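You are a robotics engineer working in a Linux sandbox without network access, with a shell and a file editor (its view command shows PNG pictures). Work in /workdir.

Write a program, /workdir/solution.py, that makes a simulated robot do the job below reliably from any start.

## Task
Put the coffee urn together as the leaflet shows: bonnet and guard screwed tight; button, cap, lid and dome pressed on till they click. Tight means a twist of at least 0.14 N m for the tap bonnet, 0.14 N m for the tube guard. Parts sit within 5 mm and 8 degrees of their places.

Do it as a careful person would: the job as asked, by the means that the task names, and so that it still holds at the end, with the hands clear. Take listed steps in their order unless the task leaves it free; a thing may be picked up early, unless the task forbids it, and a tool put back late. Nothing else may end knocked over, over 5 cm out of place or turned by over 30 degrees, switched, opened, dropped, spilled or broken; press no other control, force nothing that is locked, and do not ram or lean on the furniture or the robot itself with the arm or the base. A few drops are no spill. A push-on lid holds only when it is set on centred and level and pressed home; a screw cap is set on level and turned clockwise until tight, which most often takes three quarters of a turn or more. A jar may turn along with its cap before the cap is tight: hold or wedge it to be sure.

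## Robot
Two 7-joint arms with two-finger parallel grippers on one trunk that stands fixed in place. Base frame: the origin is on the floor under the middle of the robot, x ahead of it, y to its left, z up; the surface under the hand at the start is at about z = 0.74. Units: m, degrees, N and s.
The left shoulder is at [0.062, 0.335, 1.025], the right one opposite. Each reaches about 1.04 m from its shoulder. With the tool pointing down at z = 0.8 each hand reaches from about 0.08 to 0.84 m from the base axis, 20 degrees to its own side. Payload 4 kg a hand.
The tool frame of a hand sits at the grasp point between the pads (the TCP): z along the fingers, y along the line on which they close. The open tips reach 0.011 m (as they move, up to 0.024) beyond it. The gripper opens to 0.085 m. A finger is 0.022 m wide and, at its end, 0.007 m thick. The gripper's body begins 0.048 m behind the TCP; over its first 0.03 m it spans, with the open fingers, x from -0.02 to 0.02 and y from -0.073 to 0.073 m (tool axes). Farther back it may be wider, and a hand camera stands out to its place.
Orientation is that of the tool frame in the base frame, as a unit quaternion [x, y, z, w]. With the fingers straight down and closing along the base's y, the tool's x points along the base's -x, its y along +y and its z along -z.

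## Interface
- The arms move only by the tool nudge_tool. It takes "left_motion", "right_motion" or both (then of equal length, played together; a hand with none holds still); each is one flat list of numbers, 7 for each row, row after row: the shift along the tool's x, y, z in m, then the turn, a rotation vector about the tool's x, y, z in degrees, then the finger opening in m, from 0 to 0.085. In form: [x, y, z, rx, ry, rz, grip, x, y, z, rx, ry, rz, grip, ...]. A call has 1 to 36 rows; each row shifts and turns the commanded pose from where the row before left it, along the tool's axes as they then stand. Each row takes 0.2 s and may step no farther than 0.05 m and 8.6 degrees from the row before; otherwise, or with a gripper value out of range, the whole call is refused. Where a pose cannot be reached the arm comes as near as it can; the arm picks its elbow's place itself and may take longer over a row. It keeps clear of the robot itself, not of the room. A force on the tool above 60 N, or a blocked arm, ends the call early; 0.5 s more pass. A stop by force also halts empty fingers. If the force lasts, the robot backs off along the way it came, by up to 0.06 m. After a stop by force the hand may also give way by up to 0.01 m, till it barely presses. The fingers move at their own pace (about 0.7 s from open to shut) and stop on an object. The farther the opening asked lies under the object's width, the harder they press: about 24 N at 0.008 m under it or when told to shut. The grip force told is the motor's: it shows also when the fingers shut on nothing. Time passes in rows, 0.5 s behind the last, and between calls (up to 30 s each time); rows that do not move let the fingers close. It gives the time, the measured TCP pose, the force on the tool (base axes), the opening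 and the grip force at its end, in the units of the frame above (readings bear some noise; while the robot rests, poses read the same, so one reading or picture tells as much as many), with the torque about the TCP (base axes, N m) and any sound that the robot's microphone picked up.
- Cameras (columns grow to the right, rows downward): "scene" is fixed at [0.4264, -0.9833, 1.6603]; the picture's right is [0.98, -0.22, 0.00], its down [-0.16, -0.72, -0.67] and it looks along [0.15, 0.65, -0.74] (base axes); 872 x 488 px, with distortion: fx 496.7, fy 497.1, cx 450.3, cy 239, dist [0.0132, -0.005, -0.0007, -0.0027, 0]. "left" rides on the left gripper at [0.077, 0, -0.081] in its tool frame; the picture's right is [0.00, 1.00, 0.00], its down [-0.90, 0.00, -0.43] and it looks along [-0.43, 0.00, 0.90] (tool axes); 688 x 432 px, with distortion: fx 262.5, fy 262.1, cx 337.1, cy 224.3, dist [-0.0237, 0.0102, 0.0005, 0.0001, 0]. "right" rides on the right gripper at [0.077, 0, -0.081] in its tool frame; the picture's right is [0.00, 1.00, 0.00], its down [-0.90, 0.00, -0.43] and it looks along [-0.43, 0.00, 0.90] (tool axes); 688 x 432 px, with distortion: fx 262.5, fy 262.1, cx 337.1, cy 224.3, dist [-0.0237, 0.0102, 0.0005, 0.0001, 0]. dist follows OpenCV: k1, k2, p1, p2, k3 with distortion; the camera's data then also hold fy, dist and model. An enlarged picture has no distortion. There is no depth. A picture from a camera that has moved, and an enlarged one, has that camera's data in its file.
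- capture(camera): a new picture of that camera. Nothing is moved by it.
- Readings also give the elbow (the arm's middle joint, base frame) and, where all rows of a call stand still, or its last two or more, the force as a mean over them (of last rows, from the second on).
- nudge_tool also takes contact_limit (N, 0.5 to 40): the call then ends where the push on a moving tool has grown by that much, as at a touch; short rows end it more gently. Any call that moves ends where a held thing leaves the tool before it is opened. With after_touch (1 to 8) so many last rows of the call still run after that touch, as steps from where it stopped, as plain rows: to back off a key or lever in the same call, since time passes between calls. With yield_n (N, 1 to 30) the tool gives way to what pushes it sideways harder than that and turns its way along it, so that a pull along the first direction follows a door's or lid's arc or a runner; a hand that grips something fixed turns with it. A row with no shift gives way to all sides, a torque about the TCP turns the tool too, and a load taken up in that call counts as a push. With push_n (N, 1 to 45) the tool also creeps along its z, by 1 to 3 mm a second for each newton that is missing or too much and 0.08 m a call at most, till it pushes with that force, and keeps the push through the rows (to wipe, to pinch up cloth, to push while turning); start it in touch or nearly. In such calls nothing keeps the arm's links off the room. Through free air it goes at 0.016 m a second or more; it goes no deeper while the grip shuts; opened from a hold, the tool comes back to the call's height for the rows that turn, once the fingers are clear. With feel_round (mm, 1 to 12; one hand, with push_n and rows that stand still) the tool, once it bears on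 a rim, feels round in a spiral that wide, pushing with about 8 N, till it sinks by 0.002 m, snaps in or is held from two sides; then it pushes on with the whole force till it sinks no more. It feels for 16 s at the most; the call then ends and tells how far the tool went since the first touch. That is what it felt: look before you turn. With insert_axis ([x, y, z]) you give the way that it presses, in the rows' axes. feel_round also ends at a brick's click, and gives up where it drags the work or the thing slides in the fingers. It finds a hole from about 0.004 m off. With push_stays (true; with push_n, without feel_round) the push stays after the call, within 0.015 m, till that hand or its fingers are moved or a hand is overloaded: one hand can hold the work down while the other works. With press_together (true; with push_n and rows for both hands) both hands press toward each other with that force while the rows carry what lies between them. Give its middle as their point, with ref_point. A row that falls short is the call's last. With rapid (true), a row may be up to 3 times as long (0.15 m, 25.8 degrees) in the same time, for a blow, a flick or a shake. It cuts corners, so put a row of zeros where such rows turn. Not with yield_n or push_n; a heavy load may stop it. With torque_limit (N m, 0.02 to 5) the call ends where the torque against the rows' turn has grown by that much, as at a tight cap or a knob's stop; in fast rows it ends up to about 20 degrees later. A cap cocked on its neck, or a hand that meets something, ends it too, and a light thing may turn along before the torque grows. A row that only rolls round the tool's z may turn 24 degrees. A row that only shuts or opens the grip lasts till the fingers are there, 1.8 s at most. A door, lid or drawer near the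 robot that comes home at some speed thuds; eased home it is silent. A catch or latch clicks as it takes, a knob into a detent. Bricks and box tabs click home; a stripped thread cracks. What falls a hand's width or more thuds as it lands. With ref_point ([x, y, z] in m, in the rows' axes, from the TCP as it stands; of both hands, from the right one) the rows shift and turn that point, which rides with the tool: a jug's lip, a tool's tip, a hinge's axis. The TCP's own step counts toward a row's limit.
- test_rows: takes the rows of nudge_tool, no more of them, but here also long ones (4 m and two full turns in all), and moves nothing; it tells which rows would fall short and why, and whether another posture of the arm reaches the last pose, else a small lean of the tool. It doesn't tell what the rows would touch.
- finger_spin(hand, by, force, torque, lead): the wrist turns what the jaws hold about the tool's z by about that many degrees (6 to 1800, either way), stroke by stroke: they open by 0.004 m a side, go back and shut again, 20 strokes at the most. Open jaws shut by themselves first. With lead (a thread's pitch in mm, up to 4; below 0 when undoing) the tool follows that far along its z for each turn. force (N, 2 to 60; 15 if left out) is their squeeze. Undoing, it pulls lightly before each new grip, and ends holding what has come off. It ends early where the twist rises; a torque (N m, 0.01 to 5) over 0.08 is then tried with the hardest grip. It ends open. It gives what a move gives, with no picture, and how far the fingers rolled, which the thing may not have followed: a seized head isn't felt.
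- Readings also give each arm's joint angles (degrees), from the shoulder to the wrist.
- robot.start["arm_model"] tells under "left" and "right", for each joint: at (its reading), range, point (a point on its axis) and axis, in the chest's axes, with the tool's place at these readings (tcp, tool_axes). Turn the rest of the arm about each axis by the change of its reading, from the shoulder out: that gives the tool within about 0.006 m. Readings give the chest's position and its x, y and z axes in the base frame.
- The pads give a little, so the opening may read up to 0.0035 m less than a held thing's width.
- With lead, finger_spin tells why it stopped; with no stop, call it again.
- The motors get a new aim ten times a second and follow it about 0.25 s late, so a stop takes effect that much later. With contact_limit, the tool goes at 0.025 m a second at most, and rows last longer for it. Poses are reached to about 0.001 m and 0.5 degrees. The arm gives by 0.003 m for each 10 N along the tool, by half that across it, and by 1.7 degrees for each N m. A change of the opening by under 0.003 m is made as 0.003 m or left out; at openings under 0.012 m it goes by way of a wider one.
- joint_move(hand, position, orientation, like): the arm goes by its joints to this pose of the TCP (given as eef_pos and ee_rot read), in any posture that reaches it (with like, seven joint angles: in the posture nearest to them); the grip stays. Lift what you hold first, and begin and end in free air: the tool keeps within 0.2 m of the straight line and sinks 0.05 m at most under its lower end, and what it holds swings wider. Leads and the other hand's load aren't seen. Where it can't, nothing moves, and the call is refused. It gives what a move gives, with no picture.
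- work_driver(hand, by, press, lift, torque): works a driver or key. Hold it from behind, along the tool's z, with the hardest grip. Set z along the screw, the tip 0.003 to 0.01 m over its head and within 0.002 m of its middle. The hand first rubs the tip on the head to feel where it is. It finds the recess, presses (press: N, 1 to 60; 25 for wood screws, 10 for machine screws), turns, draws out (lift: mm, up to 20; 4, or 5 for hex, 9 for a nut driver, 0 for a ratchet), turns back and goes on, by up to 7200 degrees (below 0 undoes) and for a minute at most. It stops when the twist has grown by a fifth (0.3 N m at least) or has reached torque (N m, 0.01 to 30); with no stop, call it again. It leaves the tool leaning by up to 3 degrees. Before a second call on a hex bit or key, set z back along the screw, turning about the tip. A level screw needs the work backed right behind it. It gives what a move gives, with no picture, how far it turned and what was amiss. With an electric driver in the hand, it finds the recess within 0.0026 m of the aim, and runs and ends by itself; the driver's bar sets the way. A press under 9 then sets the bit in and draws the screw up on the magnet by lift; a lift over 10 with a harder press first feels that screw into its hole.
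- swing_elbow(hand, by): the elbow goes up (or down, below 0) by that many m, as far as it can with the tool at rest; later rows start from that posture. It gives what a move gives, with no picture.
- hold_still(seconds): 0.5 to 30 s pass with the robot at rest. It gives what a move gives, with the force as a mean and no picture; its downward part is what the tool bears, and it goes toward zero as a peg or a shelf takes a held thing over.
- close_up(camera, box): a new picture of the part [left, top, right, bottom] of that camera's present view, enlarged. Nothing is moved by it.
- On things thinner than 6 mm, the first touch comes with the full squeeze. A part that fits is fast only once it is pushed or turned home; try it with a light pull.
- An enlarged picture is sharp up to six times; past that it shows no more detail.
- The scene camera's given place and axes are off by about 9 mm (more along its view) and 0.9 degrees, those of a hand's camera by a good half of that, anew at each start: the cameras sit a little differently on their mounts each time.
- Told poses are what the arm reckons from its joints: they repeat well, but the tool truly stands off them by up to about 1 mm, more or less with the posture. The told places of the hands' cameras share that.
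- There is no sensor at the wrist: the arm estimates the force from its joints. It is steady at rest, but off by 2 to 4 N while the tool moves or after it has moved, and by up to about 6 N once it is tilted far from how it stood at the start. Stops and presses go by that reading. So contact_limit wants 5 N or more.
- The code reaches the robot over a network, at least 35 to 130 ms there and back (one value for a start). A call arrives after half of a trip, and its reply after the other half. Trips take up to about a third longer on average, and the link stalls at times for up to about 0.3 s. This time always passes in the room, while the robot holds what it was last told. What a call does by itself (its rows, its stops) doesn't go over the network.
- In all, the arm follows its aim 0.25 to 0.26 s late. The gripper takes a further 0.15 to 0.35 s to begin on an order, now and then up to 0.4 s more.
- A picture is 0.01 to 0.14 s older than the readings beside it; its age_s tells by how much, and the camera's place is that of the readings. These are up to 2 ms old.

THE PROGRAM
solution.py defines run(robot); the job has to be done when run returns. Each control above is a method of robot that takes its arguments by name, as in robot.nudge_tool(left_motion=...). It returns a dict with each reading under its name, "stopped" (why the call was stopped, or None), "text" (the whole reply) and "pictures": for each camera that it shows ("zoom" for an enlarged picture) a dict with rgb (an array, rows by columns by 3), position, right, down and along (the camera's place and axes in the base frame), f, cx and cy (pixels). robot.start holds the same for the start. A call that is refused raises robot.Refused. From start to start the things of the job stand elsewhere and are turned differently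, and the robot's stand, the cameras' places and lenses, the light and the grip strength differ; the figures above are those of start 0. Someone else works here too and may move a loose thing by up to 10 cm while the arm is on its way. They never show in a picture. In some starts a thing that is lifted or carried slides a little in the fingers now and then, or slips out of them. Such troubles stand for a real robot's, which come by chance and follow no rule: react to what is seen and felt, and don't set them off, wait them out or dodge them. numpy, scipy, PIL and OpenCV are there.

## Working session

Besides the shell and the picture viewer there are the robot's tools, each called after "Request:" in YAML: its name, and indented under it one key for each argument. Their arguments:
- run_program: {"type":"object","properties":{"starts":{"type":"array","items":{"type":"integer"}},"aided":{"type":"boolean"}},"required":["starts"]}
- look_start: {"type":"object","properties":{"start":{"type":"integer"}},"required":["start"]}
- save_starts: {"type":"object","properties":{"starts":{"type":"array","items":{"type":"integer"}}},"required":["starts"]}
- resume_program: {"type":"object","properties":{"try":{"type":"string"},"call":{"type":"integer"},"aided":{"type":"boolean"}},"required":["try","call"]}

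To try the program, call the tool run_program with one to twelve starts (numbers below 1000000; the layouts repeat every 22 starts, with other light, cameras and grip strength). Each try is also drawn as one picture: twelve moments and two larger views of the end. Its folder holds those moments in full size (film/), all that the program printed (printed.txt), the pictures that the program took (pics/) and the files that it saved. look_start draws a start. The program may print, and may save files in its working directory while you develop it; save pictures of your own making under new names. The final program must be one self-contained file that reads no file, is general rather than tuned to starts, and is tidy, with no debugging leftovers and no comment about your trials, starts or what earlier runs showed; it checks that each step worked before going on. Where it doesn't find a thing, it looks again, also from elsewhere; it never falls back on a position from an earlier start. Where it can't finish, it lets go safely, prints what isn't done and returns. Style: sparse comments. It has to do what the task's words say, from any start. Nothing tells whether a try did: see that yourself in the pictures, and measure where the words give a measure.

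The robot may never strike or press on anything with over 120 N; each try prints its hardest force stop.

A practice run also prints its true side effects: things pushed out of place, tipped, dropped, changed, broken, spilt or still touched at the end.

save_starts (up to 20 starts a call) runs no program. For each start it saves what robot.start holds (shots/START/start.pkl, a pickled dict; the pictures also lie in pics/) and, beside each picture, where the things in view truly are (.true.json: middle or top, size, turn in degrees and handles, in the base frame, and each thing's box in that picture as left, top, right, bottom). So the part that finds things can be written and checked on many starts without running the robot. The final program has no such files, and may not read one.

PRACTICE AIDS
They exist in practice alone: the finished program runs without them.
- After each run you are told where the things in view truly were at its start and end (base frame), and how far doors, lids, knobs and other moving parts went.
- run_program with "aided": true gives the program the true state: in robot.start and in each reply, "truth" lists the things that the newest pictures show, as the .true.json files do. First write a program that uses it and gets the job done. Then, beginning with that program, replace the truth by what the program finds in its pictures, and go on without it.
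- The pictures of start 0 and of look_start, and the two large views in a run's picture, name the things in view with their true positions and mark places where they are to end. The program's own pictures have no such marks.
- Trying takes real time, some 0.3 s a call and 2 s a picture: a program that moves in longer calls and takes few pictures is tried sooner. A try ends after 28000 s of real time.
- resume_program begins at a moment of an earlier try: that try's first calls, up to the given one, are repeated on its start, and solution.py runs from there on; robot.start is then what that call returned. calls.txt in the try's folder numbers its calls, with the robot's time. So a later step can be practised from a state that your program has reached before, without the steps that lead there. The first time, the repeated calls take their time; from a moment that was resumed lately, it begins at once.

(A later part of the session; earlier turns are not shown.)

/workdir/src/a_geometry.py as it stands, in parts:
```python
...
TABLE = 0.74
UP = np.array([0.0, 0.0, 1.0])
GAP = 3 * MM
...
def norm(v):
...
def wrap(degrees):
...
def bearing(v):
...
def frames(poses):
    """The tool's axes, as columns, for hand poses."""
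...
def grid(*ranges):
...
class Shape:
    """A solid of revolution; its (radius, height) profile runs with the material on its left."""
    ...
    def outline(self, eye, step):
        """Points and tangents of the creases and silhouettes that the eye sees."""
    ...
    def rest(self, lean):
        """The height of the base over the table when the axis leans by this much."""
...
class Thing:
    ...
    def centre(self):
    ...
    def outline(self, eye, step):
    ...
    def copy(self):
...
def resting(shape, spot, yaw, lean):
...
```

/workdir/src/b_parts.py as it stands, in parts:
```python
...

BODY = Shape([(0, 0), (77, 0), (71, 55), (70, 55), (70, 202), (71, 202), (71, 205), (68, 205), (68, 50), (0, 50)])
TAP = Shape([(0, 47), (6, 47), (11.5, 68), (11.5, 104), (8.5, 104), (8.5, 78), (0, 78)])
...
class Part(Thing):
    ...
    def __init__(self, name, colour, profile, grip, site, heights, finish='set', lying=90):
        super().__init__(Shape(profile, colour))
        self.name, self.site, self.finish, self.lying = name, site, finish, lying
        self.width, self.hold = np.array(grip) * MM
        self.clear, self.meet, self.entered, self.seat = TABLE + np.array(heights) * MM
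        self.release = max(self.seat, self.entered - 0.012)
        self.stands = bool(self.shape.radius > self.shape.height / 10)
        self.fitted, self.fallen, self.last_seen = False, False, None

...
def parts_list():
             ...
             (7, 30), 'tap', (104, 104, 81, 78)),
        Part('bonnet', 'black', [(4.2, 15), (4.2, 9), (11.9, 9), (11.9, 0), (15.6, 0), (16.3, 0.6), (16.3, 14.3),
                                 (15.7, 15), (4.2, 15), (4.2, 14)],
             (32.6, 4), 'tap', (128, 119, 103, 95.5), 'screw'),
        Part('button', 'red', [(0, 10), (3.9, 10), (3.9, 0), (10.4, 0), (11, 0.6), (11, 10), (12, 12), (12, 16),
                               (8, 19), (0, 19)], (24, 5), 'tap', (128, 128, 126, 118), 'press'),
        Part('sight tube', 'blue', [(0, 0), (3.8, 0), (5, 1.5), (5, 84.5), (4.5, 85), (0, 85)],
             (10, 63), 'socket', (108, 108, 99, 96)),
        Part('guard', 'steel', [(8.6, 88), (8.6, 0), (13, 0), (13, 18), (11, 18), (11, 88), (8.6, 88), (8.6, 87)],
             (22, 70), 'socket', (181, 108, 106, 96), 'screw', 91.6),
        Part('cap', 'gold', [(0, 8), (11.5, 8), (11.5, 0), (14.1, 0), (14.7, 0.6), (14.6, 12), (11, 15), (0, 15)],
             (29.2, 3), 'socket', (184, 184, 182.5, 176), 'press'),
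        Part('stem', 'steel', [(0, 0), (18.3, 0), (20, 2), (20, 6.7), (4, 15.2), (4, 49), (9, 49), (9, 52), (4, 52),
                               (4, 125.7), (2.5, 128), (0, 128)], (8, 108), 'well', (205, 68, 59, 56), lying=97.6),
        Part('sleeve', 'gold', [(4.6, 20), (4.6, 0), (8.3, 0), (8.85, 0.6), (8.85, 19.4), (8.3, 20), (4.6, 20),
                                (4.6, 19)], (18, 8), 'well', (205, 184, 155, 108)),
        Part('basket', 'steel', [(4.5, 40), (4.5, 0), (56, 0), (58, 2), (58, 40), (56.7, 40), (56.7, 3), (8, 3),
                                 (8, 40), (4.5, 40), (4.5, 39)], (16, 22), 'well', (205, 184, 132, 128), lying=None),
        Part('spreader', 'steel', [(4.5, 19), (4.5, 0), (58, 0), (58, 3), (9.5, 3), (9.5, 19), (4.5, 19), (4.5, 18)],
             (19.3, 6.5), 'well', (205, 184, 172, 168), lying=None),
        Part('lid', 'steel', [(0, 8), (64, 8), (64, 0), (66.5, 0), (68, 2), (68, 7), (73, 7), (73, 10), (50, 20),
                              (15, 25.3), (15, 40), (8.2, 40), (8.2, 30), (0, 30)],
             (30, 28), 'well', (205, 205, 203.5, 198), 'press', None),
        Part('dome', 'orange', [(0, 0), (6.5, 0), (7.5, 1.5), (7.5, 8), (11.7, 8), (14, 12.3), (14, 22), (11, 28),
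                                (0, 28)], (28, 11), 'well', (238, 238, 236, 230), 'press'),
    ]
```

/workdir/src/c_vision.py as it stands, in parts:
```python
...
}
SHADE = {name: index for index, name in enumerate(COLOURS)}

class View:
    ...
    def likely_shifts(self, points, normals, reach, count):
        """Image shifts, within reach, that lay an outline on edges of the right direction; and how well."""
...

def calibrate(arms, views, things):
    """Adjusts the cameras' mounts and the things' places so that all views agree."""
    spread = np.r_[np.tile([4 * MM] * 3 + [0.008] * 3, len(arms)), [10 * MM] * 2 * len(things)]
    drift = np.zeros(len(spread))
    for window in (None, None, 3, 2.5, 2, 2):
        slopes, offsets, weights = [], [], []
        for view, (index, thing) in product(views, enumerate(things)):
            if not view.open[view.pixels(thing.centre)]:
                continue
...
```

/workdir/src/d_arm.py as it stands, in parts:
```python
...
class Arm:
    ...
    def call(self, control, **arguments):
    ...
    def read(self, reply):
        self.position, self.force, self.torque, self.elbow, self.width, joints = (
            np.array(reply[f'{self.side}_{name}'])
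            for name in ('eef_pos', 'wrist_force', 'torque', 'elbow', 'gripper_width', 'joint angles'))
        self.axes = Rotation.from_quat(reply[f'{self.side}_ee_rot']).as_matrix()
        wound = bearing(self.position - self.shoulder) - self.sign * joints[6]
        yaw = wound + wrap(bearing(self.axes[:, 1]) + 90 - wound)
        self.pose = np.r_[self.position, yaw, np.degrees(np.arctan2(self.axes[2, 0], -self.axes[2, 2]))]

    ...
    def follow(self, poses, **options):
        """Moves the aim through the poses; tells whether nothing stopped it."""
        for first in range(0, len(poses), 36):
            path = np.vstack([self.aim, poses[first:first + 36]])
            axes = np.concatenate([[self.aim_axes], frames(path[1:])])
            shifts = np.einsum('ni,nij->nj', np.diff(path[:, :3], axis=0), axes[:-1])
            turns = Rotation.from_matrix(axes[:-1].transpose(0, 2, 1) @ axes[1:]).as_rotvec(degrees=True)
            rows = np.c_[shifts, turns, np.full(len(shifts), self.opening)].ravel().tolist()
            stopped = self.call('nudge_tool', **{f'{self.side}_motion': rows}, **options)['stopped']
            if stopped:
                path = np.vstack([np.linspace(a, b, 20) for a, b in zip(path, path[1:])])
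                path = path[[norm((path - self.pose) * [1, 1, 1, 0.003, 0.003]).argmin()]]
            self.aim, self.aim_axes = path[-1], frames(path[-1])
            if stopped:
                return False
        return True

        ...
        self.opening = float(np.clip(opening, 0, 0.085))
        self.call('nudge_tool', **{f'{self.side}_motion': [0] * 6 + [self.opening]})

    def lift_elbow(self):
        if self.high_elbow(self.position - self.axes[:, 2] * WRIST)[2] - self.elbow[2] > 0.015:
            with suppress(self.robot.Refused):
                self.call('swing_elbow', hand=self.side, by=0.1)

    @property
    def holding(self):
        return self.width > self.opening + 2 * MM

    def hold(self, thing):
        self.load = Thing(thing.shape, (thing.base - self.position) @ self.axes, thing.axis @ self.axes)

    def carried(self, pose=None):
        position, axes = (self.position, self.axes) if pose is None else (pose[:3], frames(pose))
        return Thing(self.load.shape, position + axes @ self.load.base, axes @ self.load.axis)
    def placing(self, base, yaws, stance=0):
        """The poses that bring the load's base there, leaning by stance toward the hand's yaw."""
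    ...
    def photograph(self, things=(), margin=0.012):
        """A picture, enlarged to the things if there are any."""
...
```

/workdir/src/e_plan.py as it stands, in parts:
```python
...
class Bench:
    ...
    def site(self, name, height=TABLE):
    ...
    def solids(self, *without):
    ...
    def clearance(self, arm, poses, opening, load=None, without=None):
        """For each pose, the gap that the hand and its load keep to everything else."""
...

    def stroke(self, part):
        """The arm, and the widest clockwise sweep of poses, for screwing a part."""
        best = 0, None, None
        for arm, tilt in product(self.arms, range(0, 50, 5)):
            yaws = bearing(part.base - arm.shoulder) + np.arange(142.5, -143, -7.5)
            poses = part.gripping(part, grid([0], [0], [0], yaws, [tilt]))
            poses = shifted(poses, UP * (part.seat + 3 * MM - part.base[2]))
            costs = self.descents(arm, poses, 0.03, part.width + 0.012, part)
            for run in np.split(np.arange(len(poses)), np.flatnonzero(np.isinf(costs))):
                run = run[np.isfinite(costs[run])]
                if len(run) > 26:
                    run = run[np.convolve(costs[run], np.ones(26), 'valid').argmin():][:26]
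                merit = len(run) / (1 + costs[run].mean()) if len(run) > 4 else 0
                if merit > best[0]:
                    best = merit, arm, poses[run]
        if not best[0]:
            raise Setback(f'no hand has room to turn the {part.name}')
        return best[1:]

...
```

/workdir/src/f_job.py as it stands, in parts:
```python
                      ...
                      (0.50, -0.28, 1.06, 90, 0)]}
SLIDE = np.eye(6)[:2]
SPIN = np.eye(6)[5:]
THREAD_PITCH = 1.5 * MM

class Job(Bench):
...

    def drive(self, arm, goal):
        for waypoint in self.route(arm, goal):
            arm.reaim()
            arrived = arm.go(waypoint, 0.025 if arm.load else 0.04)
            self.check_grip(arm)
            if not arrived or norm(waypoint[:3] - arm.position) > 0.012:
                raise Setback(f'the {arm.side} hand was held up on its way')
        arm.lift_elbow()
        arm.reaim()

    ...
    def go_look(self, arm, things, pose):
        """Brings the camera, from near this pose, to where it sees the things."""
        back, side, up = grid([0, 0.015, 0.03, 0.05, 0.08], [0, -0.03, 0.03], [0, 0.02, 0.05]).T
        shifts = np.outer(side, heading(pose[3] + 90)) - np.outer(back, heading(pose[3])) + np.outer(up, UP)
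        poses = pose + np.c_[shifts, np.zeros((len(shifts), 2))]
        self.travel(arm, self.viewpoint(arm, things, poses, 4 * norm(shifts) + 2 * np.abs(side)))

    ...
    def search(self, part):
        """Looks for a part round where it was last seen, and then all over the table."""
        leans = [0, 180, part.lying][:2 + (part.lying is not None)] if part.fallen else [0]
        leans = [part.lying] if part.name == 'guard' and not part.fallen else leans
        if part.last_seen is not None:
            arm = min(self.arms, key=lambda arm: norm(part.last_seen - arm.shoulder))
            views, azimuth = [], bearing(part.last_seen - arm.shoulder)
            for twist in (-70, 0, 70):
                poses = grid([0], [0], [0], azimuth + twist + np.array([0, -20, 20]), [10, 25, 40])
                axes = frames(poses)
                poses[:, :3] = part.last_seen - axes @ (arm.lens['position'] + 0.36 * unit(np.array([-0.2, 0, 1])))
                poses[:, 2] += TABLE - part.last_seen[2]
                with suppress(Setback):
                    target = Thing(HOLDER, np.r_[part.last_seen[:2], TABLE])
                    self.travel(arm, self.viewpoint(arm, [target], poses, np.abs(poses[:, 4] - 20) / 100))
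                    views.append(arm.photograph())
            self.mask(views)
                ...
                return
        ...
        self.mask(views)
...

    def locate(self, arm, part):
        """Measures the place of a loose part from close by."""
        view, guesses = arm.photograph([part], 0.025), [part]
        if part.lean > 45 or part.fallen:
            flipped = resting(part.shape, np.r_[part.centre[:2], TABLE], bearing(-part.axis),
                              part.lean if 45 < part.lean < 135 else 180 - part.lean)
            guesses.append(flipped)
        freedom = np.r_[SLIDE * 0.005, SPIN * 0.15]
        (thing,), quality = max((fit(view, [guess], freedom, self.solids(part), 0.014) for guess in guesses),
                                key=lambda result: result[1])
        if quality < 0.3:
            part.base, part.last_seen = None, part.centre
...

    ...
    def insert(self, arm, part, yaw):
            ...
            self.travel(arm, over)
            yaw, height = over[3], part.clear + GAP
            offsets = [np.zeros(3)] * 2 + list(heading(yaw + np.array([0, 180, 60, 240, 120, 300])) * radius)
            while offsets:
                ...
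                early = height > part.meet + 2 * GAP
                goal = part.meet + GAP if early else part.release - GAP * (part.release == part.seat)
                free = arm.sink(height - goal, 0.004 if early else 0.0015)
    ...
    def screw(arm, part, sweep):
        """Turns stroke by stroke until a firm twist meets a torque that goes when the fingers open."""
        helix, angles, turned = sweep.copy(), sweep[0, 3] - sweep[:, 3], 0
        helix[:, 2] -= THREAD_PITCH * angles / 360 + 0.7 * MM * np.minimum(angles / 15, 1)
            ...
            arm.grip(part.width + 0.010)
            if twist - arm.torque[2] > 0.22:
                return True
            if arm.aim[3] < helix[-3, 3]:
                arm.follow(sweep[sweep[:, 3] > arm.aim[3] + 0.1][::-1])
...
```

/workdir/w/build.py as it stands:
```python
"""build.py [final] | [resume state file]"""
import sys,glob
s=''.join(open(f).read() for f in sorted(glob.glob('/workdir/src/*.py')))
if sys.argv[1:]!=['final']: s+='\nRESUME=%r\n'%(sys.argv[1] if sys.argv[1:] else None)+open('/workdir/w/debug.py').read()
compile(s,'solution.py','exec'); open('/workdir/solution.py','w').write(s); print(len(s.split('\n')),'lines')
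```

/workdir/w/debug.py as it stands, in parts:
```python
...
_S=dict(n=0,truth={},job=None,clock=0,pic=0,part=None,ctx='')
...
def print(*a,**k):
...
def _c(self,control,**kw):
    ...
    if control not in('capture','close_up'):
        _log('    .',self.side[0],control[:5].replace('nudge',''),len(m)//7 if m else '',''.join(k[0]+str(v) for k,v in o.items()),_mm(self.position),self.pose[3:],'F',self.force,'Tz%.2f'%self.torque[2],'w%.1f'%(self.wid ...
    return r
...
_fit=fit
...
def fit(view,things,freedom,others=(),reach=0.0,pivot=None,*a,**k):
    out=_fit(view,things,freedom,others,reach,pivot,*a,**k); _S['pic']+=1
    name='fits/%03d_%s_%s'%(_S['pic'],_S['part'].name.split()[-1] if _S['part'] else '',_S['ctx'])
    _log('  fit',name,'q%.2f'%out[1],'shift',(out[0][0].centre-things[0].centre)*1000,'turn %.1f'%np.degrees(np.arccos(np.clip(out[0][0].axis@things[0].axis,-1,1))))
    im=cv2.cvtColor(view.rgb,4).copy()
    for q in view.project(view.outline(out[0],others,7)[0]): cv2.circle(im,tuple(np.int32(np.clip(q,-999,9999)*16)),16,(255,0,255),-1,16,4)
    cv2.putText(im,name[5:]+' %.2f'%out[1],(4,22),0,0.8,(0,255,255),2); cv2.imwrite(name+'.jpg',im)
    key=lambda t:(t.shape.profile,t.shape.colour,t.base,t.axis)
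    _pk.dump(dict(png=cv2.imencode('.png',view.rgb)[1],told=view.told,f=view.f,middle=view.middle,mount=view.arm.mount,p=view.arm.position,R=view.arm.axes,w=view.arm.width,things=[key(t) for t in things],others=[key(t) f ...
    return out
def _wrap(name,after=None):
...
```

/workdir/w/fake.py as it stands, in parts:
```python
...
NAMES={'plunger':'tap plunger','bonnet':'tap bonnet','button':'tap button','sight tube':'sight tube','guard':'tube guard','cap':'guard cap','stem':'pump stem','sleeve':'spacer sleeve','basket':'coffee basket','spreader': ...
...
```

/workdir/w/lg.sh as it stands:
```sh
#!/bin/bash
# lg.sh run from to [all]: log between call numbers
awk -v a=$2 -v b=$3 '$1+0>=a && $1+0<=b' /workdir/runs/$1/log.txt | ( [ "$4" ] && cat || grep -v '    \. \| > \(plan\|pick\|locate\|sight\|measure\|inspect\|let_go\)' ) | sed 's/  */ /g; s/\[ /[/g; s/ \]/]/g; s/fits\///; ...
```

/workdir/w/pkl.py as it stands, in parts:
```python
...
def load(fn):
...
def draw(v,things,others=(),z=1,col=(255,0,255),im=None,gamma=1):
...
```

```bash
cd /workdir && python3 - <<'E'
import re
def sub(f,a,b,n=1):
    s=open(f).read(); assert s.count(a)>=1,(f,a); open(f,'w').write(s.replace(a,b) if n==0 else s.replace(a,b,n))
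B='src/b_parts.py'
sub(B,"BODY = Shape([(0, 0), (77, 0), (71, 55), (70, 55), (70, 202), (71, 202), (71, 205), (68, 205), (68, 50), (0, 50)])",
"BODY = Shape([(0, 0), (77, 0), (71, 55), (70, 55), (70, 202), (71, 202), (71, 205), (68, 205), (68, 68), (30.1, 68),\n              (30.1, 76), (23.8, 76), (20.4, 72.5), (20.4, 68), (0, 68)])")
sub(B,"(205, 68, 59, 56)","(205, 76, 71, 68)")
sub(B,"(205, 184, 155, 108)","(205, 196, 140, 120)")
sub(B,"(205, 184, 132, 128)","(205, 196, 148, 140)")
sub(B,"(205, 184, 172, 168)","(205, 196, 186, 180)")
D='src/d_arm.py'
sub(D,"""            if stopped:
                path = np.vstack([np.linspace(a, b, 20) for a, b in zip(path, path[1:])])
                path = path[[norm((path - self.pose) * [1, 1, 1, 0.003, 0.003]).argmin()]]
            self.aim, self.aim_axes = path[-1], frames(path[-1])
            if stopped:
                return False
""","""            if stopped and 'contact_limit' not in options:
                self.aim, self.aim_axes = self.pose, self.axes
                return False
            if stopped:
                path = np.vstack([np.linspace(a, b, 20) for a, b in zip(path, path[1:])])
                path = path[[norm((path - self.pose) * [1, 1, 1, 0.003, 0.003]).argmin()]]
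            self.aim, self.aim_axes = path[-1], frames(path[-1])
            if stopped:
                return False
""")
sub(D,"self.elbow, self.width, joints = (","self.elbow, self.width, self.joints = (")
sub(D,"self.sign * joints[6]","self.sign * self.joints[6]")
sub(D,"""    @property
    def holding(self):""","""    def untangle(self):
        \"\"\"With the second joint bent backward, the first works against its stop; high up, this swaps them round.\"\"\"
        if self.joints[1] < 0 and self.position[2] > TABLE + 0.3:
            like = np.r_[wrap(self.joints[:3] * [1, -1, 1] + [180, 0, 180]), self.joints[3:]]
            with suppress(self.robot.Refused):
                self.call('joint_move', hand=self.side, position=self.position.tolist(), like=like.tolist(),
                          orientation=Rotation.from_matrix(self.axes).as_quat().tolist())
                self.aim, self.aim_axes = self.pose, self.axes

    @property
    def holding(self):""")
F='src/f_job.py'
sub(F,"""        view, guesses = arm.photograph([part], 0.025), [part]
        if part.lean > 45 or part.fallen:
            flipped = resting(part.shape, np.r_[part.centre[:2], TABLE], bearing(-part.axis),
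                              part.lean if 45 < part.lean < 135 else 180 - part.lean)
            guesses.append(flipped)
        freedom = np.r_[SLIDE * 0.005, SPIN * 0.15]
""","""        view, guesses, spot = arm.photograph([part], 0.025), [part], np.r_[part.centre[:2], TABLE]
        if 45 < part.lean < 135:
            guesses = [resting(part.shape, spot, bearing(part.axis) + end + swing, part.lean)
                       for end in (0, 180) for swing in range(-12, 13, 4)]
        elif part.fallen:
            guesses.append(resting(part.shape, spot, 0, 180 - part.lean))
        freedom = np.r_[SLIDE * 0.005, SPIN * 0.08]
""")
sub(F,"""            if twist - arm.torque[2] > 0.22:
                return True
""","""            proofs += np.digitize(twist - arm.torque[2], [0.15, 0.3])
            if proofs > 1:
                return True
""")
sub(F,"helix, angles, turned = sweep.copy(), sweep[0, 3] - sweep[:, 3], 0","helix, angles, turned, proofs = sweep.copy(), sweep[0, 3] - sweep[:, 3], 0, 0")
sub(F,"grid([0, 0.015, 0.03, 0.05, 0.08], [0, -0.03, 0.03], [0, 0.02, 0.05])","grid([0, 0.015, 0.03, 0.05, 0.08, 0.11], [0, -0.03, 0.03], [0, 0.02, 0.05])")
sub(F,"""    def drive(self, arm, goal):
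        for waypoint""","""    def drive(self, arm, goal):
        arm.untangle()
        for waypoint""")
sub('w/debug.py',"('aim%s'%((self.position-self.aim[:3])*1000) if 0 else '')","('q%d,%d,%d'%tuple(self.joints[:3]) if (m and len(m)>28 and not o) or control!='nudge_tool' else '')")
E
cat > w/t_loc.py <<'E'
exec(open('/workdir/w/pkl.py').read())
import time
G=parts_list()[4]
ims=[]
for fn in sys.argv[1:]:
    v,th,ot,out,d=load(fn); part=th[0]; part.shape=G.shape; spot=np.r_[part.centre[:2],TABLE]; t0=time.time()
    res=[]
    for end in (0,180):
        r=[fit(v,[resting(part.shape,spot,bearing(part.axis)+end+s,part.lean)],np.r_[SLIDE*0.005,SPIN*0.08],ot,0.014) for s in range(-12,13,4)]
        print(end,[round(float(x[1]),2) for x in r],end=' '); res+=r
    (b,),q=max(res,key=lambda x:x[1]); t=d['truth']['tube guard']
    print('err',(b.centre-t['centre'])*1000,'yaw',round(float(wrap(bearing(b.axis)-t['yaw'])),1),'%.1fs'%(time.time()-t0))
    ims.append(draw(v,[b],ot))
while len(ims)%2: ims.append(ims[0]*0)
cv2.imwrite('w/v1.png',np.vstack([np.hstack([i[:432,:688] for i in ims[k:k+2]]) for k in range(0,min(4,len(ims)),2)]))
E
python3 w/t_loc.py runs/015_start0/fits/020_guard_locate.pkl runs/015_start9/fits/020_guard_locate.pkl runs/015_start4/fits/033_guard_locate.pkl runs/015_start0/fits/024_guard_locate.pkl runs/015_start9/fits/024_guard_locate.pkl; cat w/fake.py | head -50
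```

```text
0 [0.23, 0.58, 0.34, 0.21, 0.2, 0.15, 0.16] 180 [0.16, 0.28, 0.26, 0.19, 0.09, 0.11, 0.11] err [ 0.4 -2.1  0.3] yaw -0.2 0.9s
0 [0.1, 0.1, 0.12, 0.16, 0.17, 0.2, 0.19] 180 [0.12, 0.21, 0.21, 0.27, 0.5, 0.56, 0.27] err [ 0.5 -1.3  0.3] yaw 91.6 1.2s
0 [0.24, 0.37, 0.52, 0.3, 0.26, 0.21, 0.16] 180 [0.18, 0.23, 0.26, 0.2, 0.17, 0.16, 0.1] err [-1.4  0.2  0.3] yaw -0.3 0.9s
0 [0.28, 0.59, 0.34, 0.23, 0.17, 0.15, 0.15] 180 [0.21, 0.25, 0.26, 0.18, 0.15, 0.11, 0.11] err [ 0.2 -2.3  0.3] yaw -0.2 0.8s
0 [0.1, 0.1, 0.11, 0.19, 0.22, 0.22, 0.2] 180 [0.12, 0.23, 0.22, 0.26, 0.54, 0.56, 0.26] err [ 0.4 -1.1  0.3] yaw 91.5 1.0s
"""Offline kinematic stand-in for planner tests."""
import sys,glob,pickle,time; sys.path.insert(0,'/workdir/w')
exec(''.join(open(f).read() for f in sorted(glob.glob('/workdir/src/[a-f]_*.py'))))
from lay import layout
np.set_printoptions(precision=3,suppress=True,linewidth=170)
NAMES={'plunger':'tap plunger','bonnet':'tap bonnet','button':'tap button','sight tube':'sight tube','guard':'tube guard','cap':'guard cap','stem':'pump stem','sleeve':'spacer sleeve','basket':'coffee basket','spreader':'spreader plate','lid':'urn lid','dome':'lid dome'}
class Fake:
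    def __init__(s,k): s.start=pickle.load(open(f'/workdir/shots/{k}/start.pkl','rb')); s.start['text']=''
    def capture(s,camera): return s.start
def put(arm,pose): arm.pose=np.array(pose,float); arm.position=arm.pose[:3]; arm.axes=frames(arm.pose); arm.aim,arm.aim_axes=arm.pose,arm.axes
def world(k):
    j=Job(Fake(k)); T=layout(k); u=T['urn body']; yaw=u['yaw']-90.
    j.set_urn(np.array(u['centre'])-0.053*heading(yaw),yaw); j.area=np.array([0.36,1.08,-0.8,0.55]); j.leaflet=Leaflet(np.array([0.86,-0.5,TABLE]),0)
    for p in j.parts:
        t=T.get(NAMES[p.name])
        if t is None: p.base=np.array([0.45,0.0,TABLE]); continue
        c=np.array(t['centre'])
        if t['tilt']>45: r=resting(p.shape,np.r_[c[:2],TABLE],t['yaw'],p.lying); p.base,p.axis=r.base,r.axis
        else: p.base=np.r_[c[:2],TABLE+0.005*(p.name=='sight tube')]
    j.holder=Thing(HOLDER,np.r_[j.parts[3].base[:2],TABLE])
    for a in j.arms: put(a,a.park); a.calibrated=True
    return j
def fake_go(self,pose,step=0,**k): put(self,pose); return True
Arm.go=fake_go; Arm.lift_elbow=lambda s:0; Job.check_grip=lambda s,a:0
if __name__=='__main__':
  for k in map(int,sys.argv[1:]):
    j=world(k); out=[]; t0=time.time()
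    for p in j.parts:
      try:
        s=p.name[:4]
        for hop in range(5):
            arm,pose,place,aim=j.plan(p); h=j.hover_height(p,pose); arm.opening=arm.width=p.width+0.012
            j.go_look(arm,[p],shifted(pose,UP*h)); j.travel(arm,shifted(pose,UP*h)); put(arm,pose); arm.hold(p); arm.part=p; p.base=None; put(arm,shifted(pose,UP*h)); arm.opening=arm.width=p.width
            s+=' %s%.0f'%(arm.side[0].upper(),pose[4])+('/%.0f'%aim[4] if aim[4]!=pose[4] else '')
            if place:
                j.travel(arm,shifted(arm.placing(place.base,aim[3],stance(place,aim[3]))[0],UP*.035)); p.base,p.axis=place.base,place.axis; arm.load=None; put(arm,shifted(arm.pose,UP*0.01)); continue
            over=j.approach(arm,p,aim[3]+np.arange(-90,91,7.5)); j.go_look(arm,j.stack(p.site),over); j.travel(arm,over)
            p.base,p.axis,p.fitted=j.site(p.site,p.seat),UP,True; arm.load=None; put(arm,shifted(over,UP*0.01)); break
        if p.finish=='screw':
            arm,sw=j.stroke(p); s+=' [%s%.0f %.0f]'%(arm.side[0].upper(),sw[0,4],sw[0,3]-sw[-1,3]); j.travel(arm,shifted(sw[0],UP*.03))
      except Setback as e:
        s+=' !!'+str(e); p.base,p.axis,p.fitted=j.site(p.site,p.seat),UP,True
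        for a in j.arms: a.load=None; put(a,a.park)
      out.append(s)
    print(k,'t%.0f'%(time.time()-t0),'|'.join(out))
```

View /workdir/w/v1.png

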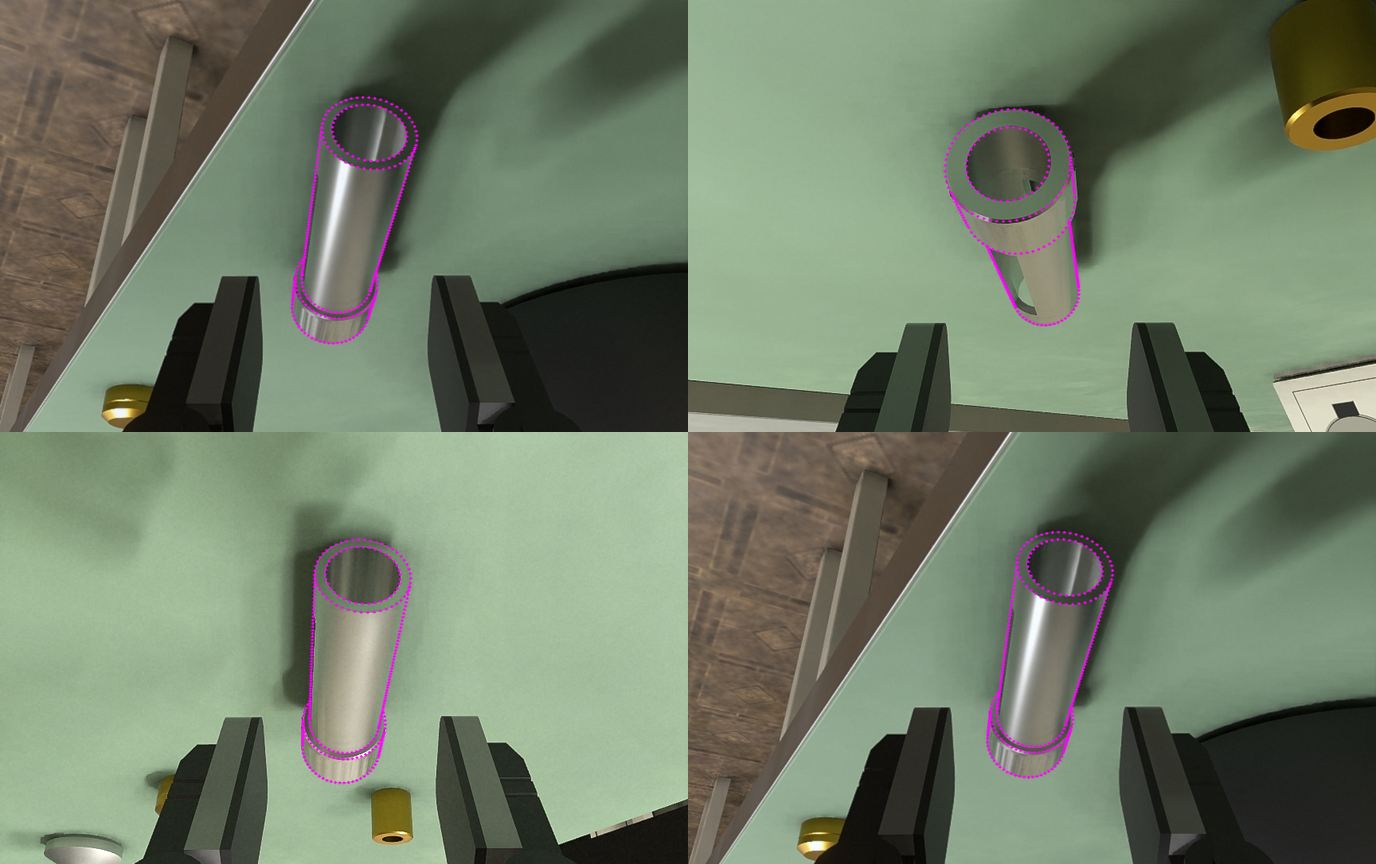

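```bash
cd /workdir && sed -i 's/for swing in range(-12, 13, 4)/for swing in range(-12, 13, 3)/' src/f_job.py && sed -i 's/\[(8.6, 88), (8.6, 0), (13, 0), (13, 18), (11, 18), (11, 88), (8.6, 88), (8.6, 87)\]/[(8.3, 88), (8.3, 0), (13, 0), (13, 18), (11, 18), (11, 88), (8.3, 88), (8.3, 87)]/' src/b_parts.py && sed -i 's/Arm.lift_elbow=lambda s:0;/Arm.lift_elbow=Arm.untangle=lambda s:0;/' w/fake.py && python3 w/build.py /workdir/runs/015_start4/state_351.pkl && (python3 w/fake.py 0 1 2 3 4 5 6 7 8 9 > w/o1.txt & python3 w/fake.py 10 11 12 13 14 15 16 17 18 19 > w/o2.txt; wait; cat w/o1.txt w/o2.txt | cut -c1-330)
```

```text
1486 lines
0 t12 plun R10|bonn R10 [R15 150]|butt R20|sigh R10|guar R-30/60 R10 [R5 188]|cap R10|stem R0|slee R0|bask R10|spre L10 R0|lid R10|dome R0
1 t11 plun R10|bonn R0 [R5 188]|butt R0|sigh R0|guar R-40/50 R0 [R10 188]|cap R0|stem R20|slee !!no hand can bring the sleeve to the urn|bask R20|spre L30 R20|lid L0 R20|dome R20
2 t10 plun R0|bonn R0 [R5 188]|butt R-10|sigh R0|guar L-40/50 R0 [R10 188]|cap R0|stem R10|slee R0|bask L20|spre L20|lid L20|dome R10
3 t12 plun R0|bonn R-10 [R5 188]|butt R0|sigh R0|guar R-40/50 R0 [R10 180]|cap R0|stem R0|slee R0|bask R0|spre L10 R0|lid R0|dome R0
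4 t14 plun R0|bonn R0 [L5 188]|butt R-10|sigh R0|guar R-30/60 L0 [R10 188]|cap R0|stem R10|slee R0|bask L10|spre L10|lid L20|dome L20
5 t12 plun R20|bonn R10 [R15 135]|butt R10|sigh R10|guar R60/-30 R10 [R5 188]|cap R10|stem R0|slee R0|bask L10|spre L10|lid L10|dome R0
6 t11 plun R-10|bonn R0 [R5 188]|butt R10|sigh R0|guar R-40/50 R0 [R10 180]|cap R0|stem R10|slee R0|bask R0|spre R20|lid R10|dome R10
7 t11 plun R0|bonn R-10 [R5 188]|butt R0|sigh R0|guar R-30/60 R0 [R10 188]|cap R0|stem R20|slee !!no hand can bring the sleeve to the urn|bask R20|spre L10 R20|lid R20|dome R20
8 t12 plun L0|bonn R0 [R5 188]|butt R0|sigh R0|guar R0 R-30/60 R0 [R10 188]|cap R0|stem R20|slee R0|bask L20|spre L20|lid L20|dome R10
9 t12 plun R-10|bonn R-10 [R5 188]|butt R-10|sigh R0|guar R-30/60 R0 [R5 188]|cap R0|stem R10|slee R0|bask L20|spre L20|lid L20|dome R10
10 t10 plun R20|bonn R20 [R20 105]|butt R20|sigh R10|guar R-30/60 R20 [R15 75]|cap R10|stem R10|slee R0|bask L20|spre L10|lid L10|dome R0
11 t13 plun R0|bonn R0 [R5 188]|butt R0|sigh R0|guar R0 L-30/60 R0 [R10 180]|cap R0|stem R10|slee R0|bask R20|spre L10 R10|lid R10|dome R10
12 t11 plun R0|bonn R0 [R5 188]|butt R0|sigh R0|guar R-40/50 R0 [R10 188]|cap R0|stem R20|slee !!no hand can bring the sleeve to the urn|bask R20|spre L30|lid L0 R10|dome R20
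13 t21 plun R0|bonn R0 [R5 188]|butt R0|sigh R0|guar R0 L-30/60 R10 [R5 188]|cap R-10|stem R10|slee R0|bask R20|spre L0 R0|lid R10|dome R10
14 t18 plun R-10|bonn R0 [R5 188]|butt R-10|sigh R0|guar R-30/60 R0 [R5 188]|cap R0|stem R0|slee R0|bask R20|spre L20 R0|lid R10|dome R0
15 t11 plun R-10|bonn R10 [R5 188]|butt R0|sigh R0|guar R-40/50 R0 [R10 188]|cap R-10|stem R20|slee !!no hand can bring the sleeve to the urn|bask R10|spre L0 R10|lid L0 R10|dome R10
16 t13 plun R0|bonn R0 [L5 188]|butt R-10|sigh R0|guar R-10 R-30/60 L0 [L10 188]|cap R10|stem R20|slee !!no hand can bring the sleeve to the urn|bask L20|spre L10|lid L20|dome L20
17 t13 plun R40|bonn R40 !!no hand has room to turn the bonnet|butt R30|sigh R20|guar R60/-30 R20 [R20 60]|cap R20|stem R20|slee R0|bask R10|spre R20|lid R10|dome R10
18 t13 plun R0|bonn R0 [R5 188]|butt R0|sigh R0|guar R0 L-30/60 R0 [R10 188]|cap R0|stem R20|slee R0|bask R20|spre L30|lid R10|dome R10
19 t9 plun R20|bonn R10 [R10 180]|butt R20|sigh R0|guar R40/-50 R10 [R5 188]|cap R0|stem R0|slee R0|bask L20|spre L10|lid R10|dome R0
```

Request:
resume_program:
  try: "015_start4"
  call: 351
  aided: true

```text
start 4: the program ran to its end; ended at 719 s after 41 calls; force stops 0; side effects: urn spacer is still touched; picture: runs/016_start4/film.png
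truly, at the start (base frame, m): urn body middle [0.58, -0.05, 0.842], turned -90.0 degrees; tap plunger middle [0.389, 0.062, 0.765], turned -100.0 degrees; sight tube middle [0.668, -0.364, 0.787], turned -68.0 degrees; pump stem middle [0.565, -0.242, 0.804], turned 37.0 degrees; spacer sleeve middle [0.461, -0.388, 0.75], turned 93.0 degrees; coffee basket middle [0.738, 0.172, 0.76], turned 107.0 degrees; spreader plate middle [0.63, 0.359, 0.749], turned 82.0 degrees; tap bonnet middle [0.672, -0.258, 0.747], turned -95.0 degrees; tap button middle [0.455, -0.207, 0.749], turned 115.0 degrees; tube guard middle [0.54, -0.488, 0.752], turned -64.0 degrees; guard cap middle [0.542, -0.355, 0.747], turned -140.0 degrees; urn lid middle [0.472, 0.292, 0.76], turned 177.0 degrees; lid dome middle [0.387, -0.094, 0.754], turned -17.0 degrees; tube holder middle [0.668, -0.364, 0.751], turned -68.0 degrees
truly, at the end (base frame, m): urn body middle [0.577, -0.05, 0.842], turned -90.0 degrees; sight tube middle [0.519, -0.05, 0.878], turned -64.0 degrees; pump stem middle [0.631, -0.05, 0.872], turned 78.0 degrees; spacer sleeve middle [0.43, -0.421, 1.098], turned 102.0 degrees; coffee basket middle [0.738, 0.172, 0.76], turned 107.0 degrees; spreader plate middle [0.63, 0.359, 0.749], turned 82.0 degrees; tap bonnet middle [0.459, -0.049, 0.843], turned -63.0 degrees; tap button middle [0.459, -0.049, 0.867], turned 152.0 degrees; tube guard middle [0.519, -0.049, 0.88], turned 140.0 degrees; guard cap middle [0.519, -0.049, 0.924], turned -106.0 degrees; urn lid middle [0.472, 0.292, 0.76], turned 177.0 degrees; lid dome middle [0.387, -0.094, 0.754], turned -17.0 degrees; tube holder middle [0.668, -0.364, 0.751], turned -68.0 degrees
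Trying again: the hand has no room to fit the sleeve.
Not done: the hand has no room to fit the sleeve.
calls 41, robot time 718, cpu 3, mem 135 MB
```

```bash
cd /workdir && cat > w/ed.py <<'E'
def sub(f,a,b,n=1):
    f={'a':'a_geometry','b':'b_parts','c':'c_vision','d':'d_arm','e':'e_plan','f':'f_job'}.get(f,f); f=f if '/' in f else '/workdir/src/%s.py'%f
    s=open(f).read(); assert s.count(a)>=1,(f,a); assert n==0 or s.count(a)==1,('many',f,a); open(f,'w').write(s.replace(a,b))
def swap(f,start,end,new):
    """replace from start up to (not including) end"""
    f={'a':'a_geometry','b':'b_parts','c':'c_vision','d':'d_arm','e':'e_plan','f':'f_job'}.get(f,f); f=f if '/' in f else '/workdir/src/%s.py'%f
    s=open(f).read(); i=s.index(start); j=s.index(end,i+1) if end else len(s); open(f,'w').write(s[:i]+new+s[j:])
E
python3 - <<'E'
exec(open('/workdir/w/ed.py').read())
sub('b',"(205, 196, 140, 120)","(205, 196, 172, 120)")
sub('e',"""    def stroke(self, part):""","""    def lowest(self, arm, part, yaw):
        \"\"\"How low the load can be brought at its site with room left for the hand.\"\"\"
        for height in np.arange(part.seat, part.release, 0.004):
            pose = arm.placing(self.site(part.site, height), yaw)
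            if self.clearance(arm, pose, part.width + 0.010)[0] > GAP:
                return height
        return part.release

    def stroke(self, part):""")
sub('f',"""            yaw, height = over[3], part.clear + GAP
""","""            yaw, height, bottom = over[3], part.clear + GAP, self.lowest(arm, part, over[3])
""")
sub('f',"part.release - GAP * (part.release == part.seat)","bottom - GAP * (bottom == part.seat)")
E
python3 w/build.py /workdir/runs/015_start4/state_351.pkl
```

```text
1494 lines
```

Request:
resume_program:
  try: "015_start4"
  call: 351
  aided: true

```text
start 4: the program ran to its end; ended at 909 s after 118 calls; force stops 0; side effects: none; picture: runs/017_start4/film.png
truly, at the start (base frame, m): urn body middle [0.58, -0.05, 0.842], turned -90.0 degrees; tap plunger middle [0.389, 0.062, 0.765], turned -100.0 degrees; sight tube middle [0.668, -0.364, 0.787], turned -68.0 degrees; pump stem middle [0.565, -0.242, 0.804], turned 37.0 degrees; spacer sleeve middle [0.461, -0.388, 0.75], turned 93.0 degrees; coffee basket middle [0.738, 0.172, 0.76], turned 107.0 degrees; spreader plate middle [0.63, 0.359, 0.749], turned 82.0 degrees; tap bonnet middle [0.672, -0.258, 0.747], turned -95.0 degrees; tap button middle [0.455, -0.207, 0.749], turned 115.0 degrees; tube guard middle [0.54, -0.488, 0.752], turned -64.0 degrees; guard cap middle [0.542, -0.355, 0.747], turned -140.0 degrees; urn lid middle [0.472, 0.292, 0.76], turned 177.0 degrees; lid dome middle [0.387, -0.094, 0.754], turned -17.0 degrees; tube holder middle [0.668, -0.364, 0.751], turned -68.0 degrees
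truly, at the end (base frame, m): urn body middle [0.577, -0.05, 0.842], turned -90.0 degrees; sight tube middle [0.519, -0.05, 0.878], turned -64.0 degrees; spacer sleeve middle [0.507, -0.424, 0.749], turned 24.0 degrees; coffee basket middle [0.738, 0.172, 0.76], turned 107.0 degrees; spreader plate middle [0.63, 0.359, 0.749], turned 82.0 degrees; tap bonnet middle [0.459, -0.049, 0.843], turned -63.0 degrees; tap button middle [0.459, -0.049, 0.867], turned 152.0 degrees; tube guard middle [0.519, -0.049, 0.88], turned 140.0 degrees; urn lid middle [0.472, 0.292, 0.76], turned 177.0 degrees; lid dome middle [0.387, -0.094, 0.754], turned -17.0 degrees; tube holder middle [0.668, -0.364, 0.751], turned -68.0 degrees
Trying again: the sleeve slipped out of the fingers.
Trying again: the sleeve is not where it was.
Trying again: the sleeve is not where it was.
Trying again: the sleeve is not where it was.
Trying again: the sleeve is not where it was.
Trying again: the sleeve is not where it was.
Trying again: the sleeve is not where it was.
Trying again: the sleeve is not where it was.
Trying again: the sleeve is not where it was.
Trying again: the sleeve is not where it was.
Not done: the sleeve could not be fitted.
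calls 118, robot time 909, cpu 34, mem 169 MB
```

```bash
cd /workdir && W=190 w/lg.sh 017_start4 20 60 all | head -60; ls runs/017_start4/fits/*.jpg | head -12
```

```text
20 t686 . r 33 c6 [628.4 -51.7 209.8] [26.6 9.8] F [0.9 -1.5 0.] Tz-0.07 w7.6 b77.2 
21 t687 . r 2 [628.6 -51.5 208.2] [26.6 9.7] F [-0.4 -2.5 0.4] Tz-0.09 w7.6 b75.6 
22 t688 . r 2 [628.4 -51.5 209.6] [26.6 9.7] F [1.2 0.2 0.2] Tz-0.12 w7.6 b77.0 
23 t689 . r 2 [628.8 -51.2 210.] [26.6 9.7] F [1.4 -1.6 1.] Tz0.06 w7.6 b77.4 
24 t690 . r 2 [628.7 -51.3 209.9] [26.6 9.7] F [2.6 -0.6 0.6] Tz0.06 w7.6 b77.3 
25 t691 . r 2 [629.3 -51.8 209.4] [26.6 9.7] F [2.3 -0.3 0.7] Tz0.02 w7.6 b76.8 
26 t694 . r 9 c6 [629.4 -51.2 200.5] [26.6 9.7] F [0.5 -1.8 5.] Tz0.01 w7.6 b67.9 
26 t694 > let_go right
27 t695 . r 1 [629.4 -51.2 200.5] [26.6 9.7] F [1.3 -1.3 1.1] Tz0.03 w18.5 b67.9 
28 t697 . r 5 [630. -51.8 246.2] [26.6 9.8] F [0.8 -1.5 1.2] Tz0.03 w18.5 q24,40,-2 
28 t697 > inspect right stem
29 t698 . r 1 [630.6 -52.4 247.] [26.6 9.7] F [1. -1. 0.6] Tz0.01 w18.5 
30 t698 fit 004_stem_inspect q0.73 shift [0.2 0.1 -0.1] turn 0.0
30 t698 < inspect err [-0.6 -1.8 0.] tilt 0.0/0
30 t698 < install STATE 30 cpu1.4
30 t698 > install sleeve
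30 t698 > pick sleeve
30 t698 > plan sleeve
30 t698 < plan right [97.3 10.] None [26.5 10.]
31 t700 . r 4 [563.8 -115.3 271.4] [51.3 15.4] F [1.8 -0.7 2.] Tz-0.05 w30.4 
32 t702 . r 9 [460. -390.1 72.4] [97.5 10.2] F [1.2 1.2 -0.3] Tz-0.11 w30.4 q-31,37,-22 
32 t702 > locate right sleeve
33 t702 fit 005_sleeve_locate q0.57 shift [1.4 -0.5 0.] turn 0.0
33 t702 < locate err [0.4 -1.2 0.] tilt 0.0/0
34 t703 . r 1 [462.2 -391. 73.4] [97.3 9.8] F [2. 0.3 0.5] Tz0.02 w30.4 
35 t704 . r 2 [461.4 -390.3 72.7] [97.3 9.9] F [2.5 -0.6 1.6] Tz0.04 w30.4 
36 t707 . r 9 c6 [461.7 -390.1 31.9] [97.3 9.9] F [1.8 -0.2 1.] Tz0.04 w30.4 
37 t708 . r 2 [461.5 -390.8 33.8] [97.3 9.9] F [1.8 0.3 0.3] Tz-0.02 w30.4 
38 t709 . r 1 [461.5 -390.8 33.8] [97.3 9.9] F [1.8 0. 0.5] Tz-0.03 w17.2 
39 t710 . r 4 [461.4 -391. 74.] [97.4 9.8] F [2.8 0.1 0.4] Tz-0.08 w17.2 b40.2 
39 t710 > insert right sleeve 
40 t712 . r 15 [495.5 -328.6 127.9] [80.1 12.3] F [1.3 -0.6 -0.1] Tz-0.09 w9.2 b94.2 q-23,31,-21 stopped in row 4 (right hand): the held thing left the tool; the commanded pose is now the me
40 t712 PRINT Trying again: the sleeve slipped out of the fingers.
40 t712 > search sleeve
41 t717 . r 22 [452.4 -213.3 243.3] [-68.4 25.1] F [0.9 -1. 0.3] Tz-0.31 w9.2 q71,26,53 
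42 t719 . r swing b0.1 [452.4 -213.6 242.9] [-68.5 25.] F [0.6 -0.5 0.9] Tz-0.21 w9.2 q55,21,28 right hand out of reach, approached as far as the arm can: row 1
44 t722 . r 11 [442.5 -327.8 266.1] [1.4 9.9] F [2.4 -0.5 1.] Tz-0.10 w9.2 q10,5,11 
46 t725 . r 11 [457.9 -440.6 243.1] [71.2 25.3] F [2.2 -0.6 1.2] Tz-0.02 w9.2 q-37,21,-5 
47 t725 < search err [-0.1 -2. -0.1] tilt 90.0/90
47 t725 > pick sleeve
47 t725 > plan sleeve
47 t725 < plan right [-150. -40.] [445. 60. 0.] [-44.1 50.] cpu1.4
48 t734 . r 33 [488.9 -436.7 67.5] [-149.9 -40.3] F [1. -2.7 0.5] Tz0.35 w30.0 q-25,39,18 
48 t734 > locate right sleeve
49 t734 fit 006_sleeve_locate q0.16 shift [4.8 6.7 0.] turn 2.3
49 t734 fit 007_sleeve_locate q0.20 shift [5.9 4.1 0.] turn 4.3
49 t734 fit 008_sleeve_locate q0.21 shift [5.7 4.6 0.] turn 1.7
49 t734 fit 009_sleeve_locate q0.21 shift [5.7 4.6 0.] turn 0.9
49 t734 fit 010_sleeve_locate q0.21 shift [5.7 4.6 0.] turn 0.0
49 t734 fit 011_sleeve_locate q0.21 shift [-0.8 5.3 0.] turn 0.3
49 t734 fit 012_sleeve_locate q0.17 shift [-6.2 1.6 0.] turn 0.7
49 t734 fit 013_sleeve_locate q0.17 shift [5.2 5.7 0.] turn 0.0
49 t734 fit 014_sleeve_locate q0.16 shift [3.8 5.9 0.] turn 1.8
49 t734 fit 015_sleeve_locate q0.16 shift [-0.2 3.6 0.] turn 0.6
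49 t734 fit 016_sleeve_locate q0.21 shift [5.9 4.1 0.] turn 4.3
49 t734 fit 017_sleeve_locate q0.22 shift [5.8 4.6 0.] turn 1.8
49 t734 fit 018_sleeve_locate q0.22 shift [5.8 4.6 0.] turn 0.8
49 t734 fit 019_sleeve_locate q0.22 shift [-0.7 5.4 0.] turn 2.2
49 t734 fit 020_sleeve_locate q0.22 shift [-0.8 5.3 0.] turn 0.3
49 t734 fit 021_sleeve_locate q0.16 shift [5.2 5.5 0.] turn 0.8
runs/017_start4/fits/001_stem_locate.jpg
runs/017_start4/fits/002_stem_measure_load.jpg
runs/017_start4/fits/003_stem_sight.jpg
runs/017_start4/fits/004_stem_inspect.jpg
runs/017_start4/fits/005_sleeve_locate.jpg
runs/017_start4/fits/006_sleeve_locate.jpg
runs/017_start4/fits/007_sleeve_locate.jpg
runs/017_start4/fits/008_sleeve_locate.jpg
runs/017_start4/fits/009_sleeve_locate.jpg
runs/017_start4/fits/010_sleeve_locate.jpg
runs/017_start4/fits/011_sleeve_locate.jpg
runs/017_start4/fits/012_sleeve_locate.jpg
```

```bash
cd /workdir && python3 - <<'E'
exec(open('/workdir/w/ed.py').read())
swap('f',"        view, guesses, spot = arm.photograph([part], 0.025)","        if quality < 0.3:","""        view, others = arm.photograph([part], 0.025), self.solids(part)
        thing, quality = fit_resting(view, part, part.leans if part.fallen else [part.lean], others)
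""")
sub('c',"""def calibrate(arms, views, things):""","""def fit_resting(view, thing, leans, others, reach=0.014):
    \"\"\"The best fit of a thing on the table, near its supposed place, at any of the leans and any bearing.\"\"\"
    spot, guesses = thing.centre * [1, 1, 0] + UP * (thing.base[2] - thing.shape.rest(thing.lean)), []
    for lean in leans:
        ranked = []
        for yaw in np.arange(0, 360, 0.13 / thing.extent) if 0 < lean < 180 else (0,):
            guess = resting(thing.shape, spot, yaw, lean)
            points, normals, _ = view.outline([guess], others)
            if len(points) > 11:
                ranked.append((view.likely_shifts(points, normals, reach, 1)[1], yaw, guess))
        guesses += [guess for *_, guess in sorted(ranked)[-10:]]
    fits = [fit(view, [guess], np.r_[SLIDE * 0.005, SPIN * 0.004 / thing.extent], others, reach) for guess in guesses]
    (best,), quality = max(fits, key=lambda result: result[1], default=([thing], 0))
    return best, quality


def calibrate(arms, views, things):""")
sub('f',"""SLIDE = np.eye(6)[:2]
SPIN = np.eye(6)[5:]
""","")
sub('c',"""SHADE = {name""","""SLIDE, SPIN = np.eye(6)[:2], np.eye(6)[5:]
SHADE = {name""")
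sub('b',"""        self.name, self.site, self.finish, self.lying = name, site, finish, lying
""","""        self.name, self.site, self.finish, self.lying = name, site, finish, lying
        self.leans = [0, 180] + [lying] * (lying is not None)
""")
sub('f',"leans = [0, 180, part.lying][:2 + (part.lying is not None)] if part.fallen else [0]","leans = part.leans if part.fallen else [0]")
# debug: record only the best fit of fit_resting
s=open('w/debug.py').read()
s=s.replace("""    out=_fit(view,things,freedom,others,reach,pivot,*a,**k); _S['pic']+=1
""","""    out=_fit(view,things,freedom,others,reach,pivot,*a,**k)
    return out if _S.get('quiet') else _rec(view,things,freedom,others,reach,pivot,out)
_fr=fit_resting
def fit_resting(view,thing,leans,others,*a,**k):
    _S['quiet']=1; r=_fr(view,thing,leans,others,*a,**k); _S['quiet']=0
    _rec(view,[thing],leans,others,0,None,([r[0]],r[1])); return r
def _rec(view,things,freedom,others,reach,pivot,out):
    _S['pic']+=1
""")
open('w/debug.py','w').write(s)
E
cat > w/t_loc.py <<'E'
exec(open('/workdir/w/pkl.py').read())
import time
from fake import NAMES
P={p.name.split()[-1]:p for p in parts_list()}
ims=[]
for fn in sys.argv[1:]:
    v,th,ot,out,d=load(fn); part=th[0]; G=P[fn.split('_')[-2]]; part.shape=G.shape; t0=time.time()
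    part.base[2]=TABLE+G.shape.rest(part.lean)+0.005*(G.name=='sight tube' and part.lean<1)
    b,q=fit_resting(v,part,G.leans,ot); t=d['truth'][NAMES[G.name]]
    print(fn[-40:],'q%.2f'%q,'err',(b.centre-t['centre'])*1000,'lean',round(b.lean),t['tilt'],'yaw',round(float(wrap(bearing(b.axis)-t['yaw'])),1),'%.1fs'%(time.time()-t0))
    ims.append(draw(v,[b],ot))
while len(ims)%2: ims.append(ims[0]*0)
cv2.imwrite('w/v1.png',np.vstack([np.hstack([i[:432,:688] for i in ims[k:k+2]]) for k in range(0,min(4,len(ims)),2)]))
E
cd /workdir; PYTHONPATH=w python3 w/t_loc.py runs/017_start4/fits/006_sleeve_locate.pkl runs/017_start4/fits/005_sleeve_locate.pkl runs/015_start0/fits/020_guard_locate.pkl runs/015_start9/fits/020_guard_locate.pkl runs/015_start4/fits/033_guard_locate.pkl runs/015_start[049]/fits/*_{button,cap,bonnet,plunger,stem}_locate.pkl
```

```text
Traceback (most recent call last):
  File "/workdir/w/t_loc.py", line 1, in <module>
    exec(open('/workdir/w/pkl.py').read())
    ~~~~^^^^^^^^^^^^^^^^^^^^^^^^^^^^^^^^^^
  File "<string>", line 3, in <module>
  File "<string>", line 11, in <module>
ModuleNotFoundError: No module named 'cv2'
```

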